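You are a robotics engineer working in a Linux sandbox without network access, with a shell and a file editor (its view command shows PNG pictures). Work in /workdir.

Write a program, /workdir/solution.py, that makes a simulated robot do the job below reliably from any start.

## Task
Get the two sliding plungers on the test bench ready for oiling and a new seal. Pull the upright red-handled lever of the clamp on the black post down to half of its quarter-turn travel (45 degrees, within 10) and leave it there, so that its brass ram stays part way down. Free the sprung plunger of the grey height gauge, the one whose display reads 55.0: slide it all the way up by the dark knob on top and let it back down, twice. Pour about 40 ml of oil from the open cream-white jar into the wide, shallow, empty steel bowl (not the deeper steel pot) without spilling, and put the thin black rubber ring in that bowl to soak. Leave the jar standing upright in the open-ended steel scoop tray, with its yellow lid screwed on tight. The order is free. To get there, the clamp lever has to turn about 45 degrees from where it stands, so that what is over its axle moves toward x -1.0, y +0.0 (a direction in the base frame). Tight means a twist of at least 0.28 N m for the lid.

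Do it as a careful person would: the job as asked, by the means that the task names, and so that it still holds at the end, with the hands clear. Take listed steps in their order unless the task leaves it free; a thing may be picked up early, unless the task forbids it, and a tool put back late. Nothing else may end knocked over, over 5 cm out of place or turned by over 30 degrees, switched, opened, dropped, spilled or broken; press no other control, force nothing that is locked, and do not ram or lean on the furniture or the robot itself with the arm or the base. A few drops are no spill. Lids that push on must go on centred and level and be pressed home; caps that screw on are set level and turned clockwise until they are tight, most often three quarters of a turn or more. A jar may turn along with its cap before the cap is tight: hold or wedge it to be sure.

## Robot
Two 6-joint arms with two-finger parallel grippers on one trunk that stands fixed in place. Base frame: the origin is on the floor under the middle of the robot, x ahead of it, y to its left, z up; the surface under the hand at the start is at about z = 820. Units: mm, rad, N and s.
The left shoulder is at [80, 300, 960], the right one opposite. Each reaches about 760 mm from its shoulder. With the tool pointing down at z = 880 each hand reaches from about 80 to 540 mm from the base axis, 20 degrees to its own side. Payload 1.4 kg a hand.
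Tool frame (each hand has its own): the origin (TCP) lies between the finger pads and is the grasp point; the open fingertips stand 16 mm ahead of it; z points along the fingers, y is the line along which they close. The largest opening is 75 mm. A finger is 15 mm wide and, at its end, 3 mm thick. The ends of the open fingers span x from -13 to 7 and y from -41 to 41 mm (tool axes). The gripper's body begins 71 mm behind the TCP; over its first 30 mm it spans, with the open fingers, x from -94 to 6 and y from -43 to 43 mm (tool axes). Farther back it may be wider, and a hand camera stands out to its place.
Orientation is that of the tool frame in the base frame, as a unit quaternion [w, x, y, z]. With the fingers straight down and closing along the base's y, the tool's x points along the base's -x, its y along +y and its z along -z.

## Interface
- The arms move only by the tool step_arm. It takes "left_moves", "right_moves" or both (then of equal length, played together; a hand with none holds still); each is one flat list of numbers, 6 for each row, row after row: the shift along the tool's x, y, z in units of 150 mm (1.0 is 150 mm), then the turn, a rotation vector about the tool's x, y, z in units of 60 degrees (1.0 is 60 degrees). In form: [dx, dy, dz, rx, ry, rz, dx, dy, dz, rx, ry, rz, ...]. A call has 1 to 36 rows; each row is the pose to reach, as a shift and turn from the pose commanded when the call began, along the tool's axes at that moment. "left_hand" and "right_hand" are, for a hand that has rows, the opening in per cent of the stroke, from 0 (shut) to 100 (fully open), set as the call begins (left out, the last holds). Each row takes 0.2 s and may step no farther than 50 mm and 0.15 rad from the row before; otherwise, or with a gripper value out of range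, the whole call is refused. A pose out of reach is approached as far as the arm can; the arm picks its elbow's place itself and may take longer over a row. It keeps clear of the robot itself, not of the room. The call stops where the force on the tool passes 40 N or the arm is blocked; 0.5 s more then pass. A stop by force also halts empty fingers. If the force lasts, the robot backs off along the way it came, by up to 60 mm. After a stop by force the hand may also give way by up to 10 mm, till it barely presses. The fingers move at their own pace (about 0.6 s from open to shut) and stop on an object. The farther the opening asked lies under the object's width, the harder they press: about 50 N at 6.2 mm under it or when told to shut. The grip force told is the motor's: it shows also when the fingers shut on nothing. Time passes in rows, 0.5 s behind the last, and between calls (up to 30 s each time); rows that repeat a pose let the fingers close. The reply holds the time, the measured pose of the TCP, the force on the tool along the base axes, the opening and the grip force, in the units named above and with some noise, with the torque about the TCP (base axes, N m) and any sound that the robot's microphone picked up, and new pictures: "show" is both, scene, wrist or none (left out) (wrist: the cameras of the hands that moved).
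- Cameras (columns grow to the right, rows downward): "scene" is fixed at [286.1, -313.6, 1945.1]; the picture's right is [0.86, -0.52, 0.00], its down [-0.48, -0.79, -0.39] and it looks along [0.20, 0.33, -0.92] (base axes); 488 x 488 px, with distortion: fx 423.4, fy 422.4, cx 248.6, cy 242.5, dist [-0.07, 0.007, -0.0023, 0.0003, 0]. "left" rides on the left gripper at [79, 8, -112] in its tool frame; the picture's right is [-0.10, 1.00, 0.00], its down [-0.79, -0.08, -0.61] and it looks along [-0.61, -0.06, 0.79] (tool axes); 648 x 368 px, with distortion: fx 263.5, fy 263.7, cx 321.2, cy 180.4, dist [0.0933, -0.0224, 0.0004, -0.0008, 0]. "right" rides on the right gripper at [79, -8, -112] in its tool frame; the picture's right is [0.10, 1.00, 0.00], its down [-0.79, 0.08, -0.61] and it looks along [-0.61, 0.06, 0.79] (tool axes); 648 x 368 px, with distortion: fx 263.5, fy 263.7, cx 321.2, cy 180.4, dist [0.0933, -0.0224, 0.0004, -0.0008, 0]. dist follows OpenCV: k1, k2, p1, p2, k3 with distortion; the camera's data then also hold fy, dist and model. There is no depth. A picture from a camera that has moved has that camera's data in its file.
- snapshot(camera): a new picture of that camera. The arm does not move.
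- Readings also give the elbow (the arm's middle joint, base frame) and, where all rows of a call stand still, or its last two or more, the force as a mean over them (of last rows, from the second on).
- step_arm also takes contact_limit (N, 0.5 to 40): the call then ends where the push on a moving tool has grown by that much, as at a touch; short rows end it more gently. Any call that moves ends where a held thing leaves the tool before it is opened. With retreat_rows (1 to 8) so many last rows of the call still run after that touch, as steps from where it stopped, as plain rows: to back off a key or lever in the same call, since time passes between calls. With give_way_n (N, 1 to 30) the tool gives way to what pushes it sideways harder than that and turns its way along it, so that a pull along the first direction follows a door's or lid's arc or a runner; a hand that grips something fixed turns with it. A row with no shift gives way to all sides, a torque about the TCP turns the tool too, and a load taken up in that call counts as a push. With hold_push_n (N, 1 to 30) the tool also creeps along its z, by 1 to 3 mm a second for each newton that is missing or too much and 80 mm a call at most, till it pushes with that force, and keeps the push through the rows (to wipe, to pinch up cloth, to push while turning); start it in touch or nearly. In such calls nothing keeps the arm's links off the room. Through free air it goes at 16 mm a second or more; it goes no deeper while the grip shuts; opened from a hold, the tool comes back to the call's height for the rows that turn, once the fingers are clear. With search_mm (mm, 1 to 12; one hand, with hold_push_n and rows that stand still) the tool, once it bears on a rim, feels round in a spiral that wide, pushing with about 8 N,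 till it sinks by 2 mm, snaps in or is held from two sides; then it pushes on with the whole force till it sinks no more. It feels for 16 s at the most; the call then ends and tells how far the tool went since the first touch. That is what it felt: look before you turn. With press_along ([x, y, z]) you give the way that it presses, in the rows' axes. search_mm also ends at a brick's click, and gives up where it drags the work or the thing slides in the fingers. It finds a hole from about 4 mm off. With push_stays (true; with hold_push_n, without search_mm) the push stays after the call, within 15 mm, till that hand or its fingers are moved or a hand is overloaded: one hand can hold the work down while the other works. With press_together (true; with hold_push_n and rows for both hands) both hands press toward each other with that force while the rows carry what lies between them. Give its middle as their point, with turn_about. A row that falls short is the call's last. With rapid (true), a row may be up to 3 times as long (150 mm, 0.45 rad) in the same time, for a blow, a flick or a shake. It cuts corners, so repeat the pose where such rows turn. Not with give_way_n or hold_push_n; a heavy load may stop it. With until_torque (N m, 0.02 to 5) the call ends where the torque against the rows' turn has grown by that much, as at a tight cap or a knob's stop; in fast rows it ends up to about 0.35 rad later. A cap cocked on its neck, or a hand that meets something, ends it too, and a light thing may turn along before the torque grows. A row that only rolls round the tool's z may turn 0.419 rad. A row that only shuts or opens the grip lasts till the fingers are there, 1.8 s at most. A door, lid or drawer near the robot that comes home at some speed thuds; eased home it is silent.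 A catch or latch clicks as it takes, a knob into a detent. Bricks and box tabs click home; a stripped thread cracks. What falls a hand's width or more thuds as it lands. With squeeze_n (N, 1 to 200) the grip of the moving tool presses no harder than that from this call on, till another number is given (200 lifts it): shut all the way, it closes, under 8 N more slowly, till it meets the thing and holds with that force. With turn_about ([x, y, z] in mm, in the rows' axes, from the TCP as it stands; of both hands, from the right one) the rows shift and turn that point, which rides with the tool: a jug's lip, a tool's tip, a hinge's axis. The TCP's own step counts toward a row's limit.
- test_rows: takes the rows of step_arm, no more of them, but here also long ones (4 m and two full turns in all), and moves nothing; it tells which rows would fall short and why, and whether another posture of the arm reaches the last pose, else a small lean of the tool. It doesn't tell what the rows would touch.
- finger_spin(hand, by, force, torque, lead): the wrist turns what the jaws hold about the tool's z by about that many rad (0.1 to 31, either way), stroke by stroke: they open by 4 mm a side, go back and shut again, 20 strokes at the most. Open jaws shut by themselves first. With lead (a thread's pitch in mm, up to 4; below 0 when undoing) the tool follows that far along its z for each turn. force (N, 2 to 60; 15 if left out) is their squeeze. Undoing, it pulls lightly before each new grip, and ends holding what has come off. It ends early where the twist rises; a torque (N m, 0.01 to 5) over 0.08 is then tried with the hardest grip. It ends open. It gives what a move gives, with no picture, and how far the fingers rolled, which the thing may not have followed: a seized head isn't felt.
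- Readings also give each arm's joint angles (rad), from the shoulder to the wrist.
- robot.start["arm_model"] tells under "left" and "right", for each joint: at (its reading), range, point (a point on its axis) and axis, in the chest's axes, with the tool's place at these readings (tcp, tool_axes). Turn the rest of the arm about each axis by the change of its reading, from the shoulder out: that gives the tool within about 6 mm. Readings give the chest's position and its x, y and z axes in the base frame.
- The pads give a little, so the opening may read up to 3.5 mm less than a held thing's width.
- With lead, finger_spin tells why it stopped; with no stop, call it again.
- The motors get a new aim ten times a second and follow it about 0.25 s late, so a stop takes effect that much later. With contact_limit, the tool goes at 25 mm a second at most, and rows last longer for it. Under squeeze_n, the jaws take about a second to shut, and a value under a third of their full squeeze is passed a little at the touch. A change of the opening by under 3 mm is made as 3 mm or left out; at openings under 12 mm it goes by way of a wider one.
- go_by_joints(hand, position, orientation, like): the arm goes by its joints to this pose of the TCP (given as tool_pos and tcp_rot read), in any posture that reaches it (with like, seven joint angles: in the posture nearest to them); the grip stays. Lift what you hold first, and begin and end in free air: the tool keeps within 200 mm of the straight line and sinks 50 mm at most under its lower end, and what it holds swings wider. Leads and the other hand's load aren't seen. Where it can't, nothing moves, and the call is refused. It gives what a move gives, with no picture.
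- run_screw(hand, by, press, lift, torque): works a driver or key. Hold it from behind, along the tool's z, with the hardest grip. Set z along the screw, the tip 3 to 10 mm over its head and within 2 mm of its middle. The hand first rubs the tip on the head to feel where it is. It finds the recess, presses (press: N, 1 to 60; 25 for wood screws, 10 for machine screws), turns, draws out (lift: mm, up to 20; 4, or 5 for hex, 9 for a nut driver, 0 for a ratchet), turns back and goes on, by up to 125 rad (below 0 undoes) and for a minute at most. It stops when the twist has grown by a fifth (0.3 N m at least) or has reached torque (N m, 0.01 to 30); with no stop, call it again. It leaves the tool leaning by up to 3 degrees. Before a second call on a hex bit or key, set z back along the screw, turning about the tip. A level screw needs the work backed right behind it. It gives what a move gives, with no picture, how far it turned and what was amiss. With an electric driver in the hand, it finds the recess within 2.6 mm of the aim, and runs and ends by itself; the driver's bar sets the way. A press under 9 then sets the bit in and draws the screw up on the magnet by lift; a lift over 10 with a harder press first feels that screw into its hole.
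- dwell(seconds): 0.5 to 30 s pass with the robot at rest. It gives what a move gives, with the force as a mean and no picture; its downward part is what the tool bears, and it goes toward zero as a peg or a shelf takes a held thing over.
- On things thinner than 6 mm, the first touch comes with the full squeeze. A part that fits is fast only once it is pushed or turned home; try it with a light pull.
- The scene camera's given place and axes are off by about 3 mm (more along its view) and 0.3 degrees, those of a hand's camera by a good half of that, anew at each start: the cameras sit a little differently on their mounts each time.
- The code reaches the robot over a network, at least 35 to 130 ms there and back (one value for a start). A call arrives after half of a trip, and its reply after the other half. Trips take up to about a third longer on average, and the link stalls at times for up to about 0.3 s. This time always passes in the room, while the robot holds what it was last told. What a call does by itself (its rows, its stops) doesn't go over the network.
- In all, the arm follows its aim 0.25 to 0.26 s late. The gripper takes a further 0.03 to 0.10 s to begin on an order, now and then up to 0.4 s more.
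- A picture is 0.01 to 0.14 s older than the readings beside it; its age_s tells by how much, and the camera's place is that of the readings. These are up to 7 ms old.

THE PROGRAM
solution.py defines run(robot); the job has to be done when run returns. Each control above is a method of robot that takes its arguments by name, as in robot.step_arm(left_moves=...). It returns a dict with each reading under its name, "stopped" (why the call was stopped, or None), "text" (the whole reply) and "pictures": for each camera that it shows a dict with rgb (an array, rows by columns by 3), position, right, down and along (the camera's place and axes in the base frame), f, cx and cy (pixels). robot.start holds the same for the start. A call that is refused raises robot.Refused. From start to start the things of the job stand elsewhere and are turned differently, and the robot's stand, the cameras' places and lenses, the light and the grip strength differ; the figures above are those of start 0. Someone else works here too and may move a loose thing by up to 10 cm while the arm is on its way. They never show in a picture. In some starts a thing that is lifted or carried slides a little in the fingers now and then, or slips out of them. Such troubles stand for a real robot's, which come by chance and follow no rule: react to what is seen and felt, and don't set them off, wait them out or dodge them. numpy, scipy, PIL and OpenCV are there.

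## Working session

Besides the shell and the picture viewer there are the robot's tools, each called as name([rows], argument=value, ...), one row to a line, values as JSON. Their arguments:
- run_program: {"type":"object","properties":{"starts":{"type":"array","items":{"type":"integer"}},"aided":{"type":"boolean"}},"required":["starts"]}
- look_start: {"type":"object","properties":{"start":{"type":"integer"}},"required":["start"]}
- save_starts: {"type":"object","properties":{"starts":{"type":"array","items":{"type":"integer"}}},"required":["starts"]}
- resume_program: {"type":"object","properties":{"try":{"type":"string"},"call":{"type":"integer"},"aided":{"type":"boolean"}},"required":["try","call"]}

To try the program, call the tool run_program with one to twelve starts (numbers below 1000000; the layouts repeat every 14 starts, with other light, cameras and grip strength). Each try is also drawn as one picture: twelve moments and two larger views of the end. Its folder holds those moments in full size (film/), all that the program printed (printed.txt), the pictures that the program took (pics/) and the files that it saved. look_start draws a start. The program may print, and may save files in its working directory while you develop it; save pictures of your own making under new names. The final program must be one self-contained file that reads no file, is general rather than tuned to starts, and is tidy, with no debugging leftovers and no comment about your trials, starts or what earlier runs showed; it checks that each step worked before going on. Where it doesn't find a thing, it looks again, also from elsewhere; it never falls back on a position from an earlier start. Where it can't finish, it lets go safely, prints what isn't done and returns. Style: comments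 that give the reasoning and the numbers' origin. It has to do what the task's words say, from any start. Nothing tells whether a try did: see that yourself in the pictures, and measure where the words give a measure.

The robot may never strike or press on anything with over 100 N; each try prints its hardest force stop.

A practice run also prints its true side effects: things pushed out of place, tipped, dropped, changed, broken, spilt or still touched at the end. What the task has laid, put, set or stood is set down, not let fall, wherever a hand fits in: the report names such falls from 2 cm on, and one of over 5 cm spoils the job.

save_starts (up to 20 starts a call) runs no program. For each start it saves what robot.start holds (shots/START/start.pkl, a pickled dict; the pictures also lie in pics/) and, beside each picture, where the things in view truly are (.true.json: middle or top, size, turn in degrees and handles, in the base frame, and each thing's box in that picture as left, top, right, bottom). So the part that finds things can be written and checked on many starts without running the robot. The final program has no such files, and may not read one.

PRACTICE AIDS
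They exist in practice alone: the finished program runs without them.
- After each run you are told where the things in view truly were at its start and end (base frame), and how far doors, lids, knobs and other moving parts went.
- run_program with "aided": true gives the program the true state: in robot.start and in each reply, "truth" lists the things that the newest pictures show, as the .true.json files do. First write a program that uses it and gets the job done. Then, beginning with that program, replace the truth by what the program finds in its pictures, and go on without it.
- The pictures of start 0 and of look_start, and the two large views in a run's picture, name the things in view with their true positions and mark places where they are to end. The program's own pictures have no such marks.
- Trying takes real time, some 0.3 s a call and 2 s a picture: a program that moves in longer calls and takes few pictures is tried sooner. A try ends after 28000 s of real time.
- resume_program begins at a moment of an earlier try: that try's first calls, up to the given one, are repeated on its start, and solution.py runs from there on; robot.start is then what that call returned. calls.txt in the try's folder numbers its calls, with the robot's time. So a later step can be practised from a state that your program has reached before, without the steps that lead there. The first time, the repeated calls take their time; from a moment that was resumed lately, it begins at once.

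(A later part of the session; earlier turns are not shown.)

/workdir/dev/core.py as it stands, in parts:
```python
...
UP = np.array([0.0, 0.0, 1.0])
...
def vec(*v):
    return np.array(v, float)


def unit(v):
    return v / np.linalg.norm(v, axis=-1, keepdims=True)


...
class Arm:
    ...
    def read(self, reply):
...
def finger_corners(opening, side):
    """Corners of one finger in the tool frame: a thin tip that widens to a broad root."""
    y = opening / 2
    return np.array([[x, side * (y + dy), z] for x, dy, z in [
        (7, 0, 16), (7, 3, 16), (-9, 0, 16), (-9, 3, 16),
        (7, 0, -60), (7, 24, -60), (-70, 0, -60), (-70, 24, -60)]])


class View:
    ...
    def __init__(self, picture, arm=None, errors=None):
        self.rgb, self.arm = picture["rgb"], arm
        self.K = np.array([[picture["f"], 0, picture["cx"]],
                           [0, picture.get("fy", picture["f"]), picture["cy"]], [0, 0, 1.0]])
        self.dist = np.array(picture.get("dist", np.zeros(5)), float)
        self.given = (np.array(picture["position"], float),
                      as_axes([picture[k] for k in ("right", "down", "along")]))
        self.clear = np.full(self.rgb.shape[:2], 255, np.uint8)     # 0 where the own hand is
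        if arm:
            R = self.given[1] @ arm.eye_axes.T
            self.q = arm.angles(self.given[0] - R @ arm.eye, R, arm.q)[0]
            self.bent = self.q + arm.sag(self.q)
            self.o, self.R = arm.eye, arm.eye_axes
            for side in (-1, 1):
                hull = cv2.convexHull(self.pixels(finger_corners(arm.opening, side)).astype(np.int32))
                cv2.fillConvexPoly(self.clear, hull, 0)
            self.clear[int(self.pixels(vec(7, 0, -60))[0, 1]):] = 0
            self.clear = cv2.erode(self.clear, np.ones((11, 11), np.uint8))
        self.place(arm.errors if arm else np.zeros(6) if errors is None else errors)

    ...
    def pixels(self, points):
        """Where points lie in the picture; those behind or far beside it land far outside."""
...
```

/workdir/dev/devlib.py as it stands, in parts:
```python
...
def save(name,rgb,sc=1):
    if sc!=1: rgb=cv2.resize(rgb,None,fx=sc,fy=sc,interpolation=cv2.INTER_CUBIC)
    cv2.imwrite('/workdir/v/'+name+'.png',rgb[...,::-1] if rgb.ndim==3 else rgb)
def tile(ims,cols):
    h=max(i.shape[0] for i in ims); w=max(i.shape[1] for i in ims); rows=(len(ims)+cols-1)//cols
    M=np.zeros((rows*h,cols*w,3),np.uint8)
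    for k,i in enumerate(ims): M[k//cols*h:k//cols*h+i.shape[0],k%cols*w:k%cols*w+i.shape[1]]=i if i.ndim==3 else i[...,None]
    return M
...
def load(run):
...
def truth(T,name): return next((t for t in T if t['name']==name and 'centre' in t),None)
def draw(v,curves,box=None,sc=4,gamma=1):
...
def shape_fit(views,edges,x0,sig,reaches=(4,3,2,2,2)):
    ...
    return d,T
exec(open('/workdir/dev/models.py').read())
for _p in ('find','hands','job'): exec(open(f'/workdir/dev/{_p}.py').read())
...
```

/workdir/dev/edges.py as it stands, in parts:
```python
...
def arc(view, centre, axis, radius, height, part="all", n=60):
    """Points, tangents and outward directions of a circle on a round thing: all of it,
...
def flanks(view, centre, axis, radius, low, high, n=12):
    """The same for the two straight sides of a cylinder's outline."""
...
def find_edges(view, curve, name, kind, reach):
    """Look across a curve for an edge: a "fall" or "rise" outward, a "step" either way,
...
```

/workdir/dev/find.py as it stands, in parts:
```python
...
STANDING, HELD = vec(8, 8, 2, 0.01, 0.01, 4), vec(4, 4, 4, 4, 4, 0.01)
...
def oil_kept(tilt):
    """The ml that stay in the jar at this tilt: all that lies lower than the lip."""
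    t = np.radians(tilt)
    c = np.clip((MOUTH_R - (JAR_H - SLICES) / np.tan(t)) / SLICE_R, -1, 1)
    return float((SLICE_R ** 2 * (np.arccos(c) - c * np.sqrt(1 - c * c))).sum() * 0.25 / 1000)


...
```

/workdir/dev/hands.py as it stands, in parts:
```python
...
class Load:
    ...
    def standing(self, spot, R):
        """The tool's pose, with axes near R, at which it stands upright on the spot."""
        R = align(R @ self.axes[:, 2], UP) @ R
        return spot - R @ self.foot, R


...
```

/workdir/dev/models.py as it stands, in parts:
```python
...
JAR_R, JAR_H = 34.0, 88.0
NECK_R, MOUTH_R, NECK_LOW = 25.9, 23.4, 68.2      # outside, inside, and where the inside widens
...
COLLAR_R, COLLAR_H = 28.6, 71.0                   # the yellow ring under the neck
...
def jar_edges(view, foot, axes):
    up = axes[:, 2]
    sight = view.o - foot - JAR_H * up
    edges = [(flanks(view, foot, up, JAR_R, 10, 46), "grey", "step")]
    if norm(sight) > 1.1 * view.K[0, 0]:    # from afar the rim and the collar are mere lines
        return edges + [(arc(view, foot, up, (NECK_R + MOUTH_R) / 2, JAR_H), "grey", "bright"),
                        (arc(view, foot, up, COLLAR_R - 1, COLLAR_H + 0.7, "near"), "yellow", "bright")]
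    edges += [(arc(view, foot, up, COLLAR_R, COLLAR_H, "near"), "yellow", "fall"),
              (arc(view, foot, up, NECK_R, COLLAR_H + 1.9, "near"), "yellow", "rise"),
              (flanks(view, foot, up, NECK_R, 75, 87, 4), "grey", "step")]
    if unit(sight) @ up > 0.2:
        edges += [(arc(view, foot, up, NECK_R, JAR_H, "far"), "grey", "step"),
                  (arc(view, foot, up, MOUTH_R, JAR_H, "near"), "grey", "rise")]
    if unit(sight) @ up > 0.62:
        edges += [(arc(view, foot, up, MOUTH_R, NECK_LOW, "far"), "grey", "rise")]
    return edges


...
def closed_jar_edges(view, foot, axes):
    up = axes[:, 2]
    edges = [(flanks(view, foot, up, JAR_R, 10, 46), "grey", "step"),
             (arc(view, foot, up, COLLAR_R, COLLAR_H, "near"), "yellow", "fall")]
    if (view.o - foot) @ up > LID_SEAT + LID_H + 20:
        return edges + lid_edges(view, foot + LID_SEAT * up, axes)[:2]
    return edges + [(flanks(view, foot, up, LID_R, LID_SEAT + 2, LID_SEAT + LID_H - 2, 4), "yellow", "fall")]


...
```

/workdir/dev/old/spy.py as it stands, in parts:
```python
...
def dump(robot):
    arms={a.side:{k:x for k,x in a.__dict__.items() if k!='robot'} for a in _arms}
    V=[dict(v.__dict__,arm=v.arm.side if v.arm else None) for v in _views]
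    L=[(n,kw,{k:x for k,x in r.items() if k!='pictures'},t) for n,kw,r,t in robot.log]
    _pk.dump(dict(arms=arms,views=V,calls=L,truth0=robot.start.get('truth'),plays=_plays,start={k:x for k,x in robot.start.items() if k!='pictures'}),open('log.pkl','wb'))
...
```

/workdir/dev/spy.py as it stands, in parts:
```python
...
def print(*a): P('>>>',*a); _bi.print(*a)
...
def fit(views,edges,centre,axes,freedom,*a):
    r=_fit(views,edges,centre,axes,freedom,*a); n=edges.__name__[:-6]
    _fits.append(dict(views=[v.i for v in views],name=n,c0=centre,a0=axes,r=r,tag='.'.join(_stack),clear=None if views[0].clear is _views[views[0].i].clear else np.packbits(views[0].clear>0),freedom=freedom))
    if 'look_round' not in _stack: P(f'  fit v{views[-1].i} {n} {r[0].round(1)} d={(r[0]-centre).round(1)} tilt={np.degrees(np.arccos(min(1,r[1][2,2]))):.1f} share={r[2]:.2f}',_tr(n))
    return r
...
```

```bash
cd /workdir/runs; sed -n '/pour_oil/,$p' 025_start45/out.txt | head -50; echo ------; sed -n '/pour_oil/,$p' 025_start52/out.txt | head -40;  echo ------; sed -n '/pour_oil/,$p' 025_start51/out.txt | head -75
```

```text
[70 t123.0] pour_oil
[70 t123.0] move jar [328.  10. 820.]
[70 t123.0] approach left jar 
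    72 l n1 p=[489.8  71.8 984.4] e=[ 1.8 -0.3  2.1] F=[-5.  3. -4.] o=75.0
  fit v26 jar [511.6  59.1 822.4] d=[ 5.1 -3.   2.4] tilt=0.0 share=0.86 c=[513.0, 56.0, 864.0] t=0
    74 l n3 p=[499.8  65.5 933.2] e=[-1.   0.4 -1.9] F=[ 4. -2.  3.] o=75.0
  fit v27 jar [511.9  61.4 821.2] d=[0.3 2.3 1.2] tilt=0.0 share=0.77 c=[513.0, 56.0, 864.0] t=0
    76 l n3 p=[506.1  65.3 899.6] e=[-0.4  0.8  0.2] F=[ 4. -2.  3.] o=75.0
    77 l n6 p=[511.3  60.9 862.7] e=[-0.5 -0.8 -2.3] F=[ 7. -3.  1.] o=75.0
[77 t133.0] shut_on left jar
    78 l n6 p=[510.6  60.7 861.6] e=[-0.7 -0.2 -1.1] F=[ 6. -3.  2.] o=66.6
[78 t135.0] set_down left [328.  10. 820.]
[78 t135.0] carry left [326.5   9.8 860.4] 
    79 l n14 p=[330.4   6.6 880.3] e=[ 4.  -3.6  2. ] F=[ 7. -6. -0.] o=66.3
  fit v28 jar [332.6   4.8 839.5] d=[-0.1 -1.7 -0.4] tilt=1.5 share=0.18 c=[339.0, 1.0, 865.0] t=2
[80 t138.5] lower left [326.5   9.8 860.4] 
    81 l n1 p=[330.5   6.7 878.9] e=[ 4.1 -3.5  6.7] F=[ 1. -0.  5.] o=66.3
    82 l n8 p=[329.5   6.7 877. ] e=[ 3.2 -3.6 23.8] F=[ 3. -1. 15.] o=66.0
>>> trouble: something is under the jar
[82 t141.8] set_down left [511.9  61.4 821.2]
[82 t141.8] carry left [510.6  60.7 861.6] 
    83 l n15 p=[499.   56.4 878.6] e=[-10.2  -5.3   0.3] F=[ 9. -6.  4.] o=66.0
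  fit v29 jar [500.4  55.6 837.6] d=[ 0.2 -0.2 -0.5] tilt=1.7 share=0.34 c=[502.0, 49.0, 865.0] t=1
[84 t145.5] lower left [510.6  60.7 861.6] 
    85 l n2 p=[519.6  55.1 893.3] e=[ 9.1 -5.9 19.9] F=[-4. -0.  5.] o=66.0
    86 l n12 p=[507.9  61.2 874.5] e=[-2.6  0.2 20.1] F=[ 1. -3. 15.] o=66.0
>>> trouble: something is under the jar
[86 t149.7] set_down left [511.9  61.4 821.2]
[86 t149.7] carry left [510.6  60.7 861.6] 
    87 l n3 p=[506.4  62.4 876.3] e=[-2.8  0.7 -2. ] F=[ 3. -3.  6.] o=66.0
  fit v30 jar [508.4  62.3 835.5] d=[ 0.3 -0.1 -0.4] tilt=1.3 share=0.32 c=[510.0, 55.0, 864.0] t=0
[88 t150.9] lower left [510.6  60.7 861.6] 
    89 l n1 p=[515.4  56.5 887.8] e=[ 5.  -4.5 14.4] F=[-9.  4.  9.] o=66.0
    90 l n10 p=[508.1  59.9 873.9] e=[-2.4 -1.1 19.6] F=[-8.  4. 16.] o=66.0
>>> trouble: something is under the jar
[90 t154.6] set_down left [511.9  61.4 821.2]
[90 t154.6] carry left [510.6  60.7 861.6] 
    91 l n3 p=[506.3  61.3 876.1] e=[-2.9 -0.3 -2.2] F=[ 0. -0.  8.] o=66.0
  fit v31 jar [508.   61.7 835.2] d=[-0.1 -0.1 -0.4] tilt=1.4 share=0.33 c=[509.0, 55.0, 864.0] t=0
[92 t155.8] lower left [510.6  60.7 861.6] 
    93 l n1 p=[520.7  54.  893.7] e=[10.2 -7.  20.3] F=[-6.  1. 13.] o=66.0
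    94 l n12 p=[506.9  61.8 872. ] e=[-3.5  0.8 17.7] F=[-9.  2. 19.] o=66.0
>>> trouble: something is under the jar
[94 t160.0] set_down left [511.9  61.4 821.2]
[94 t160.0] carry left [510.6  60.7 861.6] 
    95 l n3 p=[506.1  62.7 874.6] e=[-3.1  1.1 -3.7] F=[ 2. -3. 13.] o=66.0
  fit v32 jar [507.8  62.6 833.6] d=[ 0.1 -0.4 -0.5] tilt=1.2 share=0.32 c=[509.0, 55.0, 864.0] t=0
[96 t161.3] lower left [510.6  60.7 861.6] 
    97 l n1 p=[515.9  56.6 886. ] e=[ 5.4 -4.3 12.6] F=[-8.  2. 15.] o=66.0
    98 l n10 p=[506.3  61.4 870.3] e=[-4.2  0.4 15.9] F=[-1.  0. 23.] o=66.0
------
[70 t121.6] pour_oil
[70 t121.6] move jar [272. -35. 820.]
[70 t121.6] approach left jar 
    72 l n1 p=[433.4  19.8 982.9] e=[ 7.1 -5.7 -0.8] F=[-10.   8.  -6.] o=75.0
  fit v26 jar [445.9  12.7 820.8] d=[ 2.7 -0.1  0.8] tilt=0.0 share=0.82 c=[448.0, 10.0, 864.0] t=0
    74 l n2 p=[425.6  29.8 928.8] e=[-10.3   9.7  -4.7] F=[ 4. -4.  2.] o=75.0
  fit v27 jar [447.1  12.5 820.8] d=[ 1.2 -0.2  0.8] tilt=0.0 share=0.72 c=[448.0, 10.0, 864.0] t=0
    76 l n4 p=[442.2  15.2 905.2] e=[ 0.1 -1.1  6.2] F=[ 5. -5.  1.] o=75.0
    77 l n6 p=[446.5  12.8 864.6] e=[-0.4  0.1  0. ] F=[-0.  0.  1.] o=75.0
[77 t132.0] shut_on left jar
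    78 l n6 p=[446.5  12.7 864.6] e=[ 0.  -0.1 -0. ] F=[ 2. -2.  3.] o=65.4
[78 t134.0] set_down left [272. -35. 820.]
[78 t134.0] carry left [271.5 -34.6 863.8] 
    79 l n20 p=[271.6 -36.  880.6] e=[ 0.3 -1.7 -1. ] F=[ 4. -6.  0.] o=65.2
  fit v28 jar [269.6 -36.6 838.3] d=[-2.8 -0.1  1.4] tilt=2.4 share=0.38 c=[276.0, -38.0, 864.0] t=0
[80 t138.7] lower left [271.5 -34.6 863.8] 
    81 l n1 p=[272.7 -34.6 879.4] e=[ 1.4 -0.3  3.9] F=[-2.  2.  3.] o=65.2
    82 l n7 p=[271.2 -36.1 878. ] e=[-0.1 -1.7 21.4] F=[ 2. -3. 15.] o=65.2
>>> trouble: something is under the jar
[82 t141.7] set_down left [447.1  12.5 820.8]
[82 t141.7] carry left [446.5  12.7 864.6] 
    83 l n21 p=[444.4   9.4 879.4] e=[-1.9 -3.4 -2.3] F=[ 6. -6.  2.] o=65.2
  fit v29 jar [441.6   8.2 836.6] d=[-3.1 -0.5  1.1] tilt=1.9 share=0.34 c=[445.0, 5.0, 865.0] t=1
[84 t146.5] lower left [446.5  12.7 864.6] 
    85 l n1 p=[447.4  17.2 878.6] e=[1.1 4.3 2.3] F=[-1.  1. -1.] o=65.2
    86 l n7 p=[445.1  14.5 876.3] e=[-1.2  1.7 19. ] F=[ 5. -2. 11.] o=65.2
>>> trouble: something is under the jar
[86 t149.5] set_down left [447.1  12.5 820.8]
[86 t149.5] carry left [446.5  12.7 864.6] 
    87 l n3 p=[445.6  12.7 886.6] e=[-0.7 -0.2  4.9] F=[-5.  4. -2.] o=65.2
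  fit v30 jar [443.6  12.6 843.7] d=[-3.1  0.1  0.9] tilt=0.8 share=0.35 c=[449.0, 12.0, 873.0] t=0
[88 t150.7] lower left [446.5  12.7 864.6] 
    89 l n2 p=[446.5  14.2 877.2] e=[0.2 1.4 0.8] F=[-2.  2.  6.] o=65.2
    90 l n6 p=[444.7  12.6 875.6] e=[-1.5 -0.2 18.3] F=[ 2. -2. 13.] o=65.2
>>> trouble: something is under the jar
[90 t153.7] set_down left [447.1  12.5 820.8]
[90 t153.7] carry left [446.5  12.7 864.6] 
    91 l n3 p=[445.1  12.1 878.8] e=[-1.2 -0.8 -2.9] F=[-6.  6. -3.] o=65.2
  fit v31 jar [442.6  11.9 836. ] d=[-2.8 -0.3  1. ] tilt=1.7 share=0.35 c=[448.0, 11.0, 865.0] t=1
[92 t154.9] lower left [446.5  12.7 864.6] 
------
[70 t118.8] pour_oil
[70 t118.8] move jar [320.   0. 820.]
[70 t118.8] approach left jar 
    72 l n1 p=[465.9  41.3 977.2] e=[-0.2 -0.6  1.7] F=[-8.  5. -3.] o=75.0
  fit v26 jar [499.7  20.7 820.2] d=[-1.1  0.9  0.2] tilt=0.0 share=0.84 c=[495.0, 9.0, 864.0] t=0
    74 l n2 p=[482.2  34.1 930.6] e=[2.8 0.5 0.7] F=[-1. -0.  2.] o=75.0
  fit v27 jar [499.9  21.  819.4] d=[ 0.2  0.3 -0.6] tilt=0.0 share=0.90 c=[495.0, 9.0, 864.0] t=0
    76 l n3 p=[487.2  27.5 894.5] e=[-2.4 -0.  -1.7] F=[-5.  3.  1.] o=75.0
    77 l n5 p=[500.   21.5 863.3] e=[0.3 0.4 0.1] F=[-11.   7.  -0.] o=75.0
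[77 t128.5] shut_on left jar
    78 l n6 p=[501.   20.2 864. ] e=[ 0.9 -1.3  0.7] F=[-0. -0.  2.] o=67.0
[78 t130.5] set_down left [320.   0. 820.]
[78 t130.5] carry left [320.8  -1.1 864.6] 
    79 l n22 p=[318.3   1.2 878.8] e=[-2.4  2.1 -3.7] F=[ 5. -4. -2.] o=67.0
  fit v28 jar [315.7  -0.9 832.7] d=[-1.4 -3.7 -1.6] tilt=5.9 share=0.18 c=[315.0, -8.0, 865.0] t=0
[80 t135.5] lower left [320.8  -1.1 864.6] 
    81 l n1 p=[318.4   1.2 877.3] e=[-2.3  2.1  0.9] F=[ 3. -3.  4.] o=67.0
    82 l n7 p=[319.8   1.8 876.2] e=[-0.9  2.7 18.8] F=[-2. -0. 13.] o=67.0
>>> trouble: something is under the jar
[82 t138.4] set_down left [499.9  21.  819.4]
[82 t138.4] carry left [501.   20.2 864. ] 
    83 l n22 p=[503.6  19.2 879.7] e=[ 2.7 -1.  -2.8] F=[-13.   9.  -3.] o=67.0
  fit v29 jar [502.5  15.3 837.4] d=[-0.3 -4.3  2.2] tilt=6.6 share=0.28 c=[499.0, 7.0, 868.0] t=1
[84 t143.5] lower left [501.   20.2 864. ] 
    85 l n1 p=[503.   19.3 876.3] e=[ 2.1 -1.   0.5] F=[12. -8.  4.] o=67.0
    86 l n6 p=[501.7  18.9 875.1] e=[ 0.9 -1.4 18.3] F=[ 5. -3.  9.] o=67.0
>>> trouble: something is under the jar
[86 t146.2] set_down left [499.9  21.  819.4]
[86 t146.2] carry left [501.   20.2 864. ] 
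    87 l n3 p=[499.6  19.4 893.3] e=[-1.2 -0.9 10.8] F=[-9.  7. -4.] o=67.0
  fit v30 jar [503.1  13.8 846.3] d=[ 4.1 -6.1 -2.4] tilt=8.9 share=0.91 c=[496.0, 9.0, 882.0] t=1
[88 t147.4] lower left [501.6  21.3 866.9] 
    89 l n2 p=[503.3  19.5 877.5] e=[ 3.2 -2.7 -1.3] F=[-0.  1.  1.] o=67.0
    90 l n6 p=[502.6  20.7 876.4] e=[ 2.5 -1.6 16.6] F=[ 6. -4.  6.] o=67.0
>>> trouble: something is under the jar
[90 t150.4] set_down left [499.9  21.  819.4]
[90 t150.4] carry left [501.6  21.2 866.9] 
    91 l n3 p=[497.5  25.2 878.4] e=[-2.6  3.  -8.2] F=[-10.   6.   0.] o=67.0
  fit v31 jar [496.   24.3 829.3] d=[-0.2 -0.4 -1.7] tilt=0.2 share=0.85 c=[491.0, 16.0, 867.0] t=7
[92 t151.6] lower left [501.4  21.7 868.6] 
    93 l n1 p=[499.9  23.2 878.8] e=[ 0.   0.4 -1.7] F=[ 6. -3.  0.] o=67.0
    94 l n6 p=[501.6  23.7 877.3] e=[ 0.2  1.8 15.9] F=[-2.  0.  3.] o=67.0
    95 l n1 p=[499.5  25.2 878.5] e=[-0.4  2.4  1.3] F=[ 1. -0. -1.] o=67.0
    96 l n6 p=[499.8  25.4 878.7] e=[-0.3  2.4  1.5] F=[-2.  2. -2.] o=75.0
    97 l n6 p=[499.9  25.3 878.9] e=[-0.2  2.3  1.7] F=[-2.  1. -2.] o=75.0
    98 l n6 p=[484.8  29.3 950.1] e=[ 0.8 -1.   5.2] F=[-1.  1. -1.] o=75.0
[99 t164.9] check_places 
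  fit v32 lid [393.5  38.2 820.4] d=[ 0.1 -1.2 -0. ] tilt=0.0 share=0.87 
  fit v32 jar [502.6  21.2 828.2] d=[ 1.7 -1.2  0. ] tilt=0.0 share=0.23 c=[491.0, 19.0, 864.0] t=0
  fit v32 bowl [ 422.7 -174.   818.6] d=[-3.1 -3.  -0. ] tilt=0.0 share=0.87 c=[419.0, -183.0, 848.0] t=0
  fit v32 tray [428.  198.7 820.4] d=[-0.1 -2.3 -0. ] tilt=0.0 share=0.78 
[100 t164.9] look_round
  found [('lid', True, array([393.,  39.])), ('jar', True, array([497.,  29.])), ('bowl', True, array([ 425., -172.])), ('tray', True, array([428., 201.]))] 270.0 [665.  70. 820.] [ 697.5 -250.   820. ]
[135 t210.2] pour_oil
[135 t210.2] move jar [320.  -5. 820.]
[135 t210.2] approach left jar 
    137 l n1 p=[457.3  19.2 976.3] e=[ 0.4 -0.3  1.4] F=[-1.  1.  0.] o=75.0
  fit v50 jar [495.3  27.7 820.8] d=[-1.7 -1.   0.8] tilt=0.0 share=0.85 c=[491.0, 19.0, 864.0] t=0
    139 l n2 p=[470.1  23.8 926.8] e=[-1.8  1.5 -3.6] F=[-5.  4. -3.] o=75.0
  fit v51 jar [495.6  30.1 821. ] d=[0.3 2.4 1. ] tilt=0.0 share=0.88 c=[491.0, 19.0, 864.0] t=0
    141 l n3 p=[483.4  29.3 897.5] e=[-0.4  1.8 -0.2] F=[ 6. -5.  2.] o=75.0
    142 l n5 p=[495.   30.  868.5] e=[-0.5 -0.2  3.7] F=[-2.  2.  1.] o=75.0
[142 t222.8] shut_on left jar
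    143 l n6 p=[495.4  30.  868.6] e=[ 0.4 -0.   0.1] F=[ 0. -1.  3.] o=65.9
[143 t224.8] set_down left [320.  -5. 820.]
[143 t224.8] carry left [319.8  -5.1 867.7] 
    144 l n21 p=[319.4  -5.  881.9] e=[-0.4 -0.1 -3.8] F=[ 2. -2. -1.] o=65.9
  fit v52 jar [317.9  -6.7 833.4] d=[-1.1 -1.8 -0.7] tilt=1.1 share=0.94 c=[316.0, -15.0, 875.0] t=1
[145 t229.6] lower left [320.6  -3.6 868.4] 
    146 l n1 p=[320.6  -3.4 881.2] e=[ 0.1 -0.   0.9] F=[ 3. -3. -1.] o=65.9
    147 l n6 p=[320.5  -3.2 870.2] e=[0.1 0.2 9. ] F=[3. 0. 7.] o=65.9
    148 l n1 p=[320.5  -3.3 871.6] e=[0.1 0.1 1.5] F=[ 1.  0. -3.] o=65.9
    149 l n6 p=[320.8  -3.2 872.2] e=[0.5 0.3 2.1] F=[ 0. -0. -2.] o=75.0
    150 l n8 p=[290.5  -4.5 957.5] e=[ 1.8 -2.8  3.3] F=[-1.  2. -4.] o=75.0
  fit v53 jar [323.5  -3.4 820.4] d=[3.3 1.  0.4] tilt=0.0 share=0.61 c=[319.0, -13.0, 864.0] t=0
```

```bash
cd /workdir/dev; cat > t40.py <<'EOF'
from devlib import *
ims=[]
for run,idx in (('025_start51',(28,30,31)),('025_start45',(28,)),('025_start52',(28,)),('024',(34,))):
    d=load(run)
    for f in d['fits']:
        if f['name']=='jar' and f['views'][0] in idx:
            v=d['V'][f['views'][0]]; c,a,s=f['r']
            im=draw(v,[e[0][0] for e in jar_edges(v,c,a) if len(e[0][0])],box=(170,60,480,330),sc=1.6)
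            im=np.ascontiguousarray(im[::-1,::-1]); cv2.putText(im,f'{run} v{v.i} {s:.2f}',(3,14),0,.5,(0,255,0)); ims.append(im)
save('a',tile(ims,3))
EOF
python t40.py
```

```text
(no output)
```

View /workdir/v/a.png

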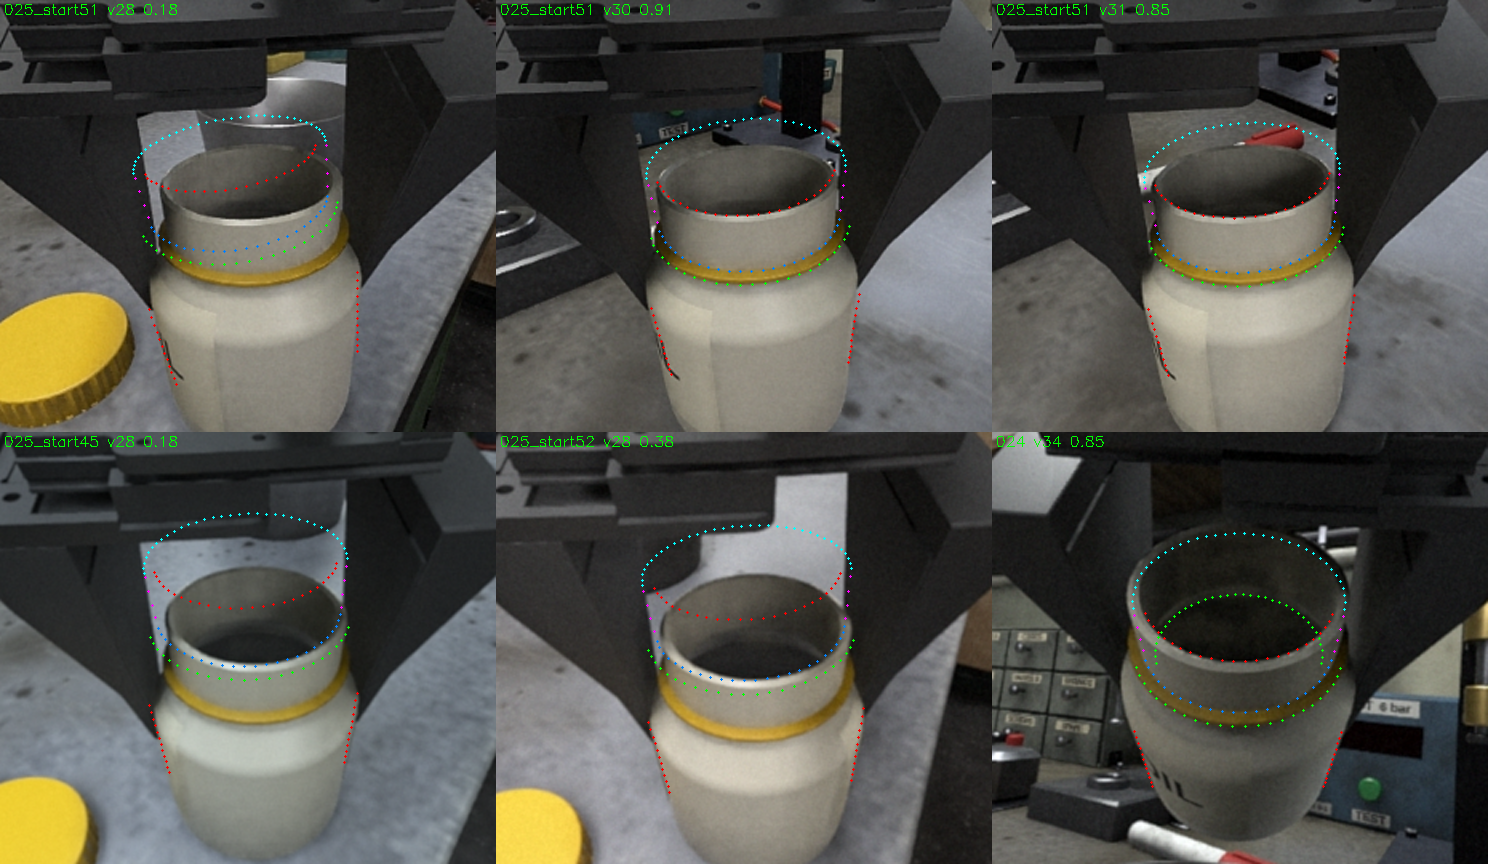

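```bash
cd /workdir/dev; cat > t41.py <<'EOF'
from devlib import *
ims=[]
for run,idx in (('025_start51',(30,)),('025_start45',(27,)),('024',(34,44,48,49))):
    d=load(run)
    for i in idx:
        v=d['V'][i]; im=(255*(v.rgb/255.)**0.6).astype(np.uint8)
        cs,_=cv2.findContours(v.clear,cv2.RETR_LIST,cv2.CHAIN_APPROX_NONE); cv2.drawContours(im,cs,-1,(255,0,0),1)
        im=np.ascontiguousarray(im[::-1,::-1]); cv2.putText(im,f'{run} v{v.i} {v.opening}',(3,14),0,.5,(0,255,0)); ims.append(im)
save('a',tile(ims,2))
EOF
python t41.py
```

```text
(no output)
```

View /workdir/v/a.png

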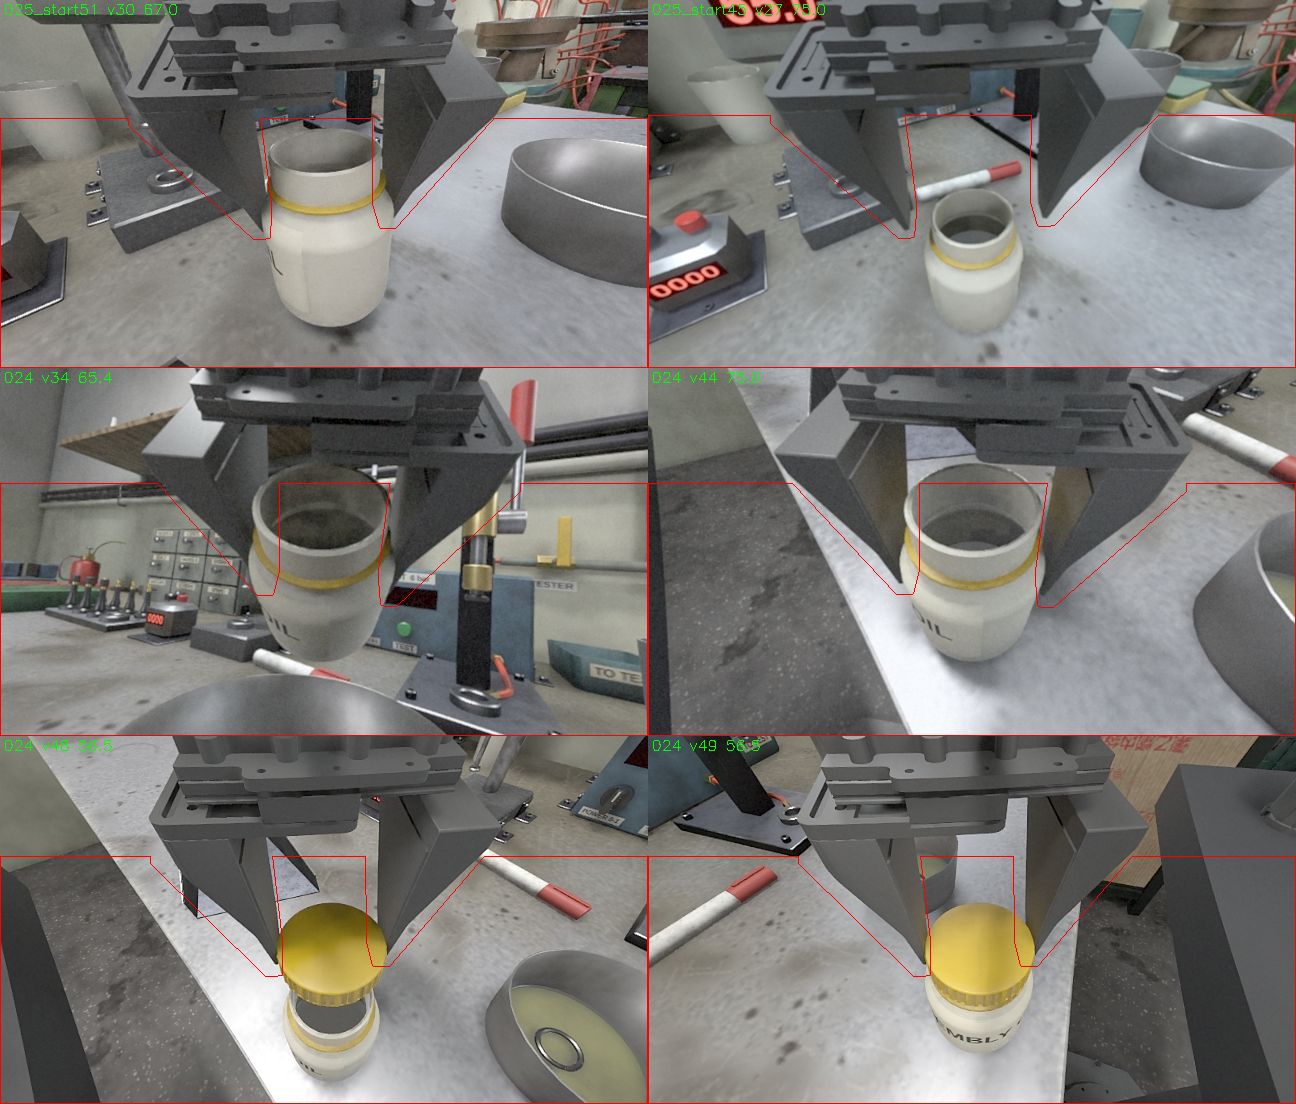

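```bash
cd /workdir/dev; python - <<'EOF'
import re
s=open('core.py').read()
s=s.replace("self.clear[int(self.pixels(vec(7, 0, -60))[0, 1]):] = 0","self.clear[int(self.pixels(vec(7, 0, -70))[0, 1]):] = 0       # the gripper's body")
open('core.py','w').write(s)
s=open('devlib.py').read()
s+='''
RUNS25=['024']+sorted(os.path.basename(p) for p in glob.glob('/workdir/runs/025_*'))
def remask(v):
    o,R=v.o,v.R; arm=v.arm; v.clear=np.full(v.rgb.shape[:2],255,np.uint8); v.o,v.R=arm.eye,arm.eye_axes
    for side in (-1,1): cv2.fillConvexPoly(v.clear,cv2.convexHull(v.pixels(finger_corners(v.opening,side)).astype(np.int32)),0)
    v.clear[int(v.pixels(vec(7,0,-70))[0,1]):]=0; v.clear=cv2.erode(v.clear,np.ones((11,11),np.uint8)); v.o,v.R=o,R
'''
open('devlib.py','w').write(s)
EOF
cat > t42.py <<'EOF'
from devlib import *
S=[]
for run in RUNS25:
    d=load(run)
    for f in d['fits']:
        v=d['V'][f['views'][0]]
        if f['name']=='jar' and v.arm and 'look_round' not in f['tag'] and f['freedom'][3]<1 and f['r'][2]>0.6:
            remask(v); c,a,s=fit([v],jar_edges,f['r'][0],f['r'][1],STANDING); S.append((v,c,run))
pickle.dump([(v,c,r) for v,c,r in S],open('/tmp/standing.pkl','wb'))
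print(len(S))
P={id(v):c for v,c,_ in S}; V=[v for v,_,_ in S]
for name,x0,part,kind in (('bottom',(32,1.5),'near','step'),('bottom',(33,3),'near','step'),('crease',(34,56),'near','step'),('far in',(23.4,88),'far','step'),('far out',(25.9,88),'far','step'),('near in',(23.4,88),'near','rise'),('necklow',(23.4,68.2),'far','rise')):
    x,s=shape_fit(V,lambda v,x:[(arc(v,P[id(v)],UP,x[0],x[1],part),'grey',kind)],x0,(2,2),(2,2,2))
    print(name,x,round(s,2))
# residuals of each edge by elevation
for lo,hi in((0,.6),(.6,.75),(.75,.85),(.85,1)):
    R={}
    for v,c,_ in S:
        e=unit(v.o-c-JAR_H*UP)[2]
        if lo<=e<hi:
            for k,(cur,name,kind) in enumerate(jar_edges(v,c,np.eye(3))):
                p,n,s,cl=find_edges(v,cur,name,kind,3)
                if len(p): R.setdefault(k,[]).append((np.median(s),cl.mean(),len(p)))
    print(lo,hi,{k:(len(r),*np.mean(r,0).round(2).tolist()) for k,r in R.items()})
EOF
python t42.py
```

```text
153
bottom [33.65  3.94] 0.68
bottom [33.68  4.02] 0.68
crease [34.53 56.26] 0.55
far in [23.01 88.28] 0.62
far out [25.86 88.02] 0.75
near in [23.17 87.51] 0.93
necklow [23.49 68.09] 0.56
0 0.6 {0: (1, 0.52, 1.0, 24.0), 1: (1, -0.89, 1.0, 26.0), 2: (1, 0.01, 1.0, 26.0), 3: (1, 0.11, 0.97, 8.0), 4: (1, -0.07, 1.0, 34.0), 5: (1, -0.02, 1.0, 27.0)}
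0.6 0.75 {0: (57, 0.19, 0.96, 20.91), 1: (57, -0.13, 1.0, 20.74), 2: (57, 0.04, 1.0, 22.65), 3: (46, 0.23, 0.99, 5.3), 4: (57, -0.02, 1.0, 28.32), 5: (57, 0.13, 1.0, 23.16), 6: (50, -1.94, 0.89, 32.22)}
0.75 0.85 {0: (18, 0.14, 0.94, 24.0), 1: (18, -0.09, 1.0, 25.06), 2: (18, 0.04, 1.0, 25.5), 3: (18, 0.09, 1.0, 8.0), 4: (18, -0.27, 1.0, 34.5), 5: (18, -0.07, 1.0, 25.89), 6: (18, -1.13, 0.98, 34.11)}
0.85 1 {0: (77, 0.18, 0.99, 23.79), 1: (77, -0.13, 1.0, 22.79), 2: (77, 0.18, 1.0, 23.49), 3: (77, 0.06, 1.0, 8.0), 4: (77, -0.15, 0.92, 36.47), 5: (77, -0.15, 1.0, 24.42), 6: (77, -0.08, 0.92, 35.58)}
```

```bash
cd /workdir/dev; python - <<'EOF'
s=open('models.py').read()
s=s.replace('''              (flanks(view, foot, up, NECK_R, 75, 87, 4), "grey", "step")]
''','''              (flanks(view, foot, up, NECK_R, 75, 87, 4), "grey", "step"),
              (arc(view, foot, up, JAR_R - 0.3, 4, "near"), "grey", "step")]      # its rounded foot
''')
s=s.replace('''    if unit(sight) @ up > 0.62:
        edges += [(arc(view, foot, up, MOUTH_R, NECK_LOW, "far"), "grey", "rise")]
''','')
s=s.replace('''    edges = [(flanks(view, foot, up, JAR_R, 10, 46), "grey", "step"),
             (arc(view, foot, up, COLLAR_R, COLLAR_H, "near"), "yellow", "fall")]
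''','''    edges = [(flanks(view, foot, up, JAR_R, 10, 46), "grey", "step"),
             (arc(view, foot, up, JAR_R - 0.3, 4, "near"), "grey", "step"),
             (arc(view, foot, up, COLLAR_R, COLLAR_H, "near"), "yellow", "fall")]
''')
open('models.py','w').write(s)
EOF
cat > t43.py <<'EOF'
from devlib import *
for run in RUNS25:
    d=load(run); n=0
    for f in d['fits']:
        v=d['V'][f['views'][0]]
        if f['name'] in('jar','closed_jar') and f['freedom'][0]==4:
            n+=1
            if run[-2:] in('45','52') and n>2: break
            remask(v); E=jar_edges if f['name']=='jar' else closed_jar_edges
            rs=[fit([v],E,f['c0']-k*f['a0'][:,2],f['a0'],HELD) for k in (0,6,12,18,24)]
            c,a,s=max(rs,key=lambda r:r[2]); t=truth(v.truth,'assembly oil jar')
            tl=lambda a:np.degrees(np.arccos(min(1,a[2,2])))
            if tl(a)>30 or s<0.75 or np.argmax([r[2] for r in rs]) and rs[0][2]<s-0.1 or abs(tl(a)-t['tilt'])>1.5: print(run[-2:],v.i,f['name'][:3],'prior %.1f old %.1f new %.1f true %d'%(tl(f['a0']),tl(f['r'][1]),tl(a),t['tilt']),(c+44*a[:,2]-t['centre']).round(1),np.round([r[2] for r in rs],2))
EOF
python t43.py; grep -h HOLD ../runs/025*/out.txt | awk '{print $3,$5,$NF}' | tr '\n' ';'
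```

```text
24 34 jar prior 55.0 old 54.2 new 56.9 true 57 [4.2 4.2 1.3] [0.84 0.67 0.32 0.45 0.41]
24 40 jar prior 62.9 old 62.0 new 64.5 true 65 [5.3 3.  1.9] [0.89 0.76 0.27 0.45 0.47]
42 33 jar prior 19.2 old 20.1 new 18.3 true 20 [ 5.4  1.7 -2.7] [0.79 0.78 0.77 0.4  0.43]
42 34 jar prior 54.5 old 51.2 new 54.3 true 54 [0.8 1.3 2. ] [0.84 0.81 0.32 0.43 0.41]
42 40 jar prior 19.5 old 20.2 new 18.5 true 20 [ 4.8  0.9 -1.9] [0.86 0.86 0.83 0.39 0.4 ]
42 41 jar prior 61.9 old 58.2 new 61.3 true 61 [2.1 2.3 1.8] [0.83 0.79 0.69 0.34 0.45]
43 31 jar prior 2.6 old 1.5 new 1.9 true 3 [-7.3  3.6  1.5] [0.62 0.56 0.26 0.31 0.24]
43 37 jar prior 54.6 old 54.1 new 56.8 true 57 [-4.2  3.5  1.1] [0.85 0.69 0.66 0.4  0.38]
44 34 jar prior 61.9 old 61.4 new 63.8 true 64 [-4.6  6.1  2.1] [0.95 0.94 0.49 0.48 0.48]
44 41 jar prior 69.9 old 69.2 new 71.9 true 72 [-4.2  6.3  3.1] [0.93 0.9  0.62 0.37 0.38]
45 28 jar prior 1.2 old 1.5 new 1.4 true 2 [-7.   4.3  0.9] [0.26 0.58 0.83 0.82 0.82]
45 29 jar prior 1.7 old 1.7 new 1.3 true 1 [-1.2  6.9 -0.7] [0.34 0.64 0.84 0.85 0.85]
46 34 jar prior 61.3 old 60.6 new 63.3 true 63 [-5.1  0.4  2.7] [0.89 0.69 0.49 0.43 0.46]
47 34 jar prior 57.7 old 54.5 new 57.6 true 57 [-6.2  0.3  0.3] [0.81 0.8  0.65 0.45 0.43]
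47 41 jar prior 65.5 old 62.7 new 65.1 true 65 [-4.1 -1.6  0.3] [0.95 0.95 0.59 0.45 0.43]
48 34 jar prior 58.9 old 56.9 new 59.7 true 60 [-6.   6.   0.2] [0.87 0.87 0.71 0.41 0.5 ]
48 41 jar prior 67.0 old 63.5 new 65.9 true 66 [-6.6  5.9  0.7] [0.94 0.95 0.69 0.4  0.55]
50 34 jar prior 61.1 old 60.8 new 62.3 true 63 [-0.5 -1.   0.9] [0.89 0.8  0.63 0.34 0.41]
50 41 jar prior 68.2 old 68.5 new 70.9 true 71 [-0.5  0.1  1.8] [0.87 0.83 0.25 0.4  0.43]
50 48 jar prior 69.5 old 70.0 new 72.2 true 72 [-0.  -0.2  1.4] [0.91 0.85 0.57 0.42 0.42]
50 56 jar prior 69.2 old 69.3 new 71.7 true 72 [-0.4 -0.4  0.9] [0.85 0.86 0.39 0.37 0.39]
50 70 clo prior 8.1 old 7.7 new 8.7 true 9 [-1.   2.6 -2.5] [0.72 0.74 0.54 0.46 0.28]
51 28 jar prior 0.9 old 5.9 new 0.6 true 0 [2.9 8.6 1.8] [0.28 0.88 0.88 0.88 0.32]
51 29 jar prior 0.6 old 6.6 new 1.0 true 1 [ 4.2 11.7  0.2] [0.34 0.9  0.9  0.9  0.33]
51 30 jar prior 0.6 old 8.9 new 0.8 true 1 [3.2 9.7 0.3] [0.6  0.93 0.93 0.93 0.37]
51 31 jar prior 0.6 old 0.2 new 7.2 true 7 [4.6 9.6 0.2] [0.65 0.96 0.95 0.41 0.33]
51 83 jar prior 60.1 old 56.6 new 59.0 true 60 [ 6.6 11.7  0.4] [0.87 0.87 0.76 0.39 0.46]
52 28 jar prior 0.5 old 2.4 new 0.5 true 0 [-5.3  1.6  2.3] [0.36 0.93 0.93 0.93 0.94]
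52 29 jar prior 0.8 old 1.9 new 1.8 true 1 [-2.   3.3  0. ] [0.32 0.71 0.92 0.92 0.92]
54 34 jar prior 56.8 old 56.5 new 59.1 true 59 [8.2 5.1 0.5] [0.88 0.71 0.6  0.44 0.45]
54 41 jar prior 64.5 old 64.0 new 65.8 true 66 [7.9 4.7 0.9] [0.93 0.93 0.32 0.38 0.45]
55 34 jar prior 60.4 old 57.1 new 59.3 true 60 [-3.4  8.1  0.8] [0.81 0.79 0.73 0.44 0.47]
70.2 69.5 t=72;70.2 69.6 t=72;70.3 70.4 t=73;78.1 78.3 t=80;78.1 78.3 t=81;77.2 77.8 t=81;73.0 72.8 t=76;73.0 72.7 t=75;74.8 75.2 t=78;74.8 74.9 t=77;77.2 77.4 t=79;77.2 77.2 t=80;77.2 77.3 t=80;77.2 77.4 t=80;76.0 76.5 t=79;71.7 71.6 t=75;71.7 71.8 t=74;76.2 76.6 t=79;
```

```bash
cd /workdir/dev; cat > t44.py <<'EOF'
from devlib import *
import re
tl=lambda a:np.degrees(np.arccos(min(1,a[2,2])))
tilts=np.arange(110.0,20,-0.25); kept=[oil_kept(t) for t in tilts]
out=[]
for run in RUNS25[1:]:
    d=load(run); V=d['V']; F={f['views'][0]:f for f in d['fits'] if f['name']=='jar'}
    oil=[float(x) for x in re.findall(r'OIL [\d.]+ ([\d.]+)',open(f'/workdir/runs/{run}/out.txt').read())]
    hs=[v.i for v in V if v.tag.endswith('tip_out') and v.i not in F]
    gs=[v.i for v in V if v.tag=='gauge_oil.see']
    for h in hs:
        v=V[h]; u=V[h-1]; remask(v); remask(u); f=F[h-1]; c,a,_=fit([u],jar_edges,*f['r'][:2],HELD)
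        T=v.R@u.R.T; c0,a0=v.o+T@(c-u.o),T@a; c1,a1,s=fit([v],jar_edges,c0,a0,HELD)
        k=sum(g<h for g in gs)
        if k<len(oil):
            print(run[-2:],'carried %.1f fit %.1f true %d'%(tl(a0),tl(a1),truth(v.truth,'assembly oil jar')['tilt']),'before',oil[k-1],'after',oil[k],'model %.1f'%oil_kept(tl(a1)),'tilt offset %.1f'%(tl(a1)-np.interp(oil[k],kept,tilts)))
            out.append((tl(a1),oil[k-1],oil[k]))
pickle.dump(out,open('/tmp/pour.pkl','wb'))
EOF
python t44.py; grep -h OIL ../runs/025*/out.txt | cut -c1-110
```

```text
42 carried 72.5 fit 71.9 true 72 before 121.6 after 89.6 model 74.2 tilt offset 3.7
42 carried 72.4 fit 72.4 true 72 before 89.6 after 86.5 model 72.4 tilt offset 3.4
43 carried 71.7 fit 72.9 true 73 before 120.8 after 81.8 model 70.4 tilt offset 2.8
44 carried 80.7 fit 80.4 true 80 before 90.4 after 58.4 model 42.2 tilt offset 4.4
44 carried 81.0 fit 81.0 true 81 before 58.4 after 55.3 model 40.1 tilt offset 4.2
46 carried 80.6 fit 80.6 true 81 before 93.5 after 57.7 model 41.4 tilt offset 4.5
47 carried 75.6 fit 75.4 true 76 before 109.9 after 76.4 model 60.4 tilt offset 4.0
47 carried 75.2 fit 75.0 true 75 before 76.4 after 75.6 model 61.9 tilt offset 3.4
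48 carried 78.0 fit 77.6 true 78 before 102.9 after 70.1 model 52.0 tilt offset 4.7
48 carried 77.3 fit 77.3 true 77 before 70.1 after 68.6 model 53.1 tilt offset 4.0
50 carried 78.8 fit 79.0 true 79 before 93.5 after 63.9 model 47.2 tilt offset 4.5
50 carried 79.6 fit 79.9 true 80 before 63.9 after 60.0 model 44.0 tilt offset 4.3
50 carried 79.5 fit 79.7 true 80 before 60.0 after 60.8 model 44.7 tilt offset 4.4
50 carried 79.8 fit 79.9 true 80 before 60.8 after 59.2 model 43.9 tilt offset 4.2
51 carried 78.8 fit 79.2 true 79 before 97.4 after 63.1 model 46.3 tilt offset 4.5
54 carried 74.3 fit 74.2 true 75 before 115.3 after 84.2 model 65.2 tilt offset 4.6
54 carried 73.5 fit 73.4 true 74 before 84.2 after 81.0 model 68.1 tilt offset 3.2
55 carried 78.7 fit 78.8 true 79 before 97.4 after 62.3 model 47.8 tilt offset 3.9
  OIL 41.875 121.6 [(41.375, 0.2), (41.875, 0.27), (42.125, 0.25)]
  OIL 31.625 89.6 [(31.125, 0.17), (31.625, 0.31), (31.625, 0.36)]
  OIL 30.625 86.5 [(30.125, 0.18), (30.625, 0.3), (30.625, 0.35)]
  OIL 41.625 120.8 [(41.875, 0.11), (41.125, 0.15), (41.625, 0.2)]
  OIL 29.125 81.8 [(28.375, 0.13), (29.125, 0.26), (29.875, 0.36)]
  OIL 31.875 90.4 [(31.875, 0.24), (31.625, 0.33), (31.875, 0.36)]
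  OIL 21.625 58.4 [(21.875, 0.27), (21.375, 0.3), (51.625, 0.04)]
  OIL 20.625 55.3 [(20.375, 0.25), (20.625, 0.35), (50.875, 0.04)]
  OIL 32.875 93.5 [(32.625, 0.21), (32.625, 0.3), (32.875, 0.36)]
  OIL 21.375 57.7 [(21.375, 0.21), (21.125, 0.28), (51.125, 0.05)]
  OIL 38.125 109.9 [(38.125, 0.2), (38.125, 0.3), (38.375, 0.33)]
  OIL 27.375 76.4 [(27.375, 0.14), (27.625, 0.26), (27.375, 0.39)]
  OIL 27.125 75.6 [(27.375, 0.19), (26.875, 0.3), (28.125, 0.21)]
  OIL 35.875 102.9 [(35.875, 0.21), (35.625, 0.31), (36.375, 0.31)]
  OIL 25.375 70.1 [(24.625, 0.26), (24.875, 0.32), (25.375, 0.38)]
  OIL 24.875 68.6 [(25.375, 0.19), (24.625, 0.24), (26.375, 0.13)]
  OIL 32.875 93.5 [(32.875, 0.18), (33.125, 0.3), (32.875, 0.36)]
  OIL 23.375 63.9 [(23.625, 0.19), (23.375, 0.26), (50.625, 0.03)]
  OIL 22.125 60.0 [(22.125, 0.21), (22.125, 0.28), (51.875, 0.03)]
  OIL 22.375 60.8 [(22.625, 0.23), (22.125, 0.29), (51.375, 0.01)]
  OIL 21.875 59.2 [(22.125, 0.22), (21.875, 0.26), (52.875, 0.04)]
  OIL 34.375 98.2 [(34.625, 0.21), (34.375, 0.24), (34.375, 0.25)]
  OIL 34.125 97.4 [(34.375, 0.21), (34.375, 0.2), (34.125, 0.33)]
  OIL 23.125 63.1 [(23.125, 0.32), (23.125, 0.31), (23.125, 0.38)]
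  OIL 39.875 115.3 [(39.625, 0.2), (39.875, 0.24), (39.875, 0.29)]
  OIL 29.875 84.2 [(28.875, 0.18), (29.375, 0.24), (29.875, 0.3)]
  OIL 28.875 81.0 [(28.625, 0.2), (28.625, 0.27), (28.875, 0.37)]
  OIL 34.125 97.4 [(33.625, 0.17), (33.875, 0.29), (34.375, 0.35)]
  OIL 22.875 62.3 [(22.625, 0.23), (22.875, 0.31), (51.125, 0.03)]
```

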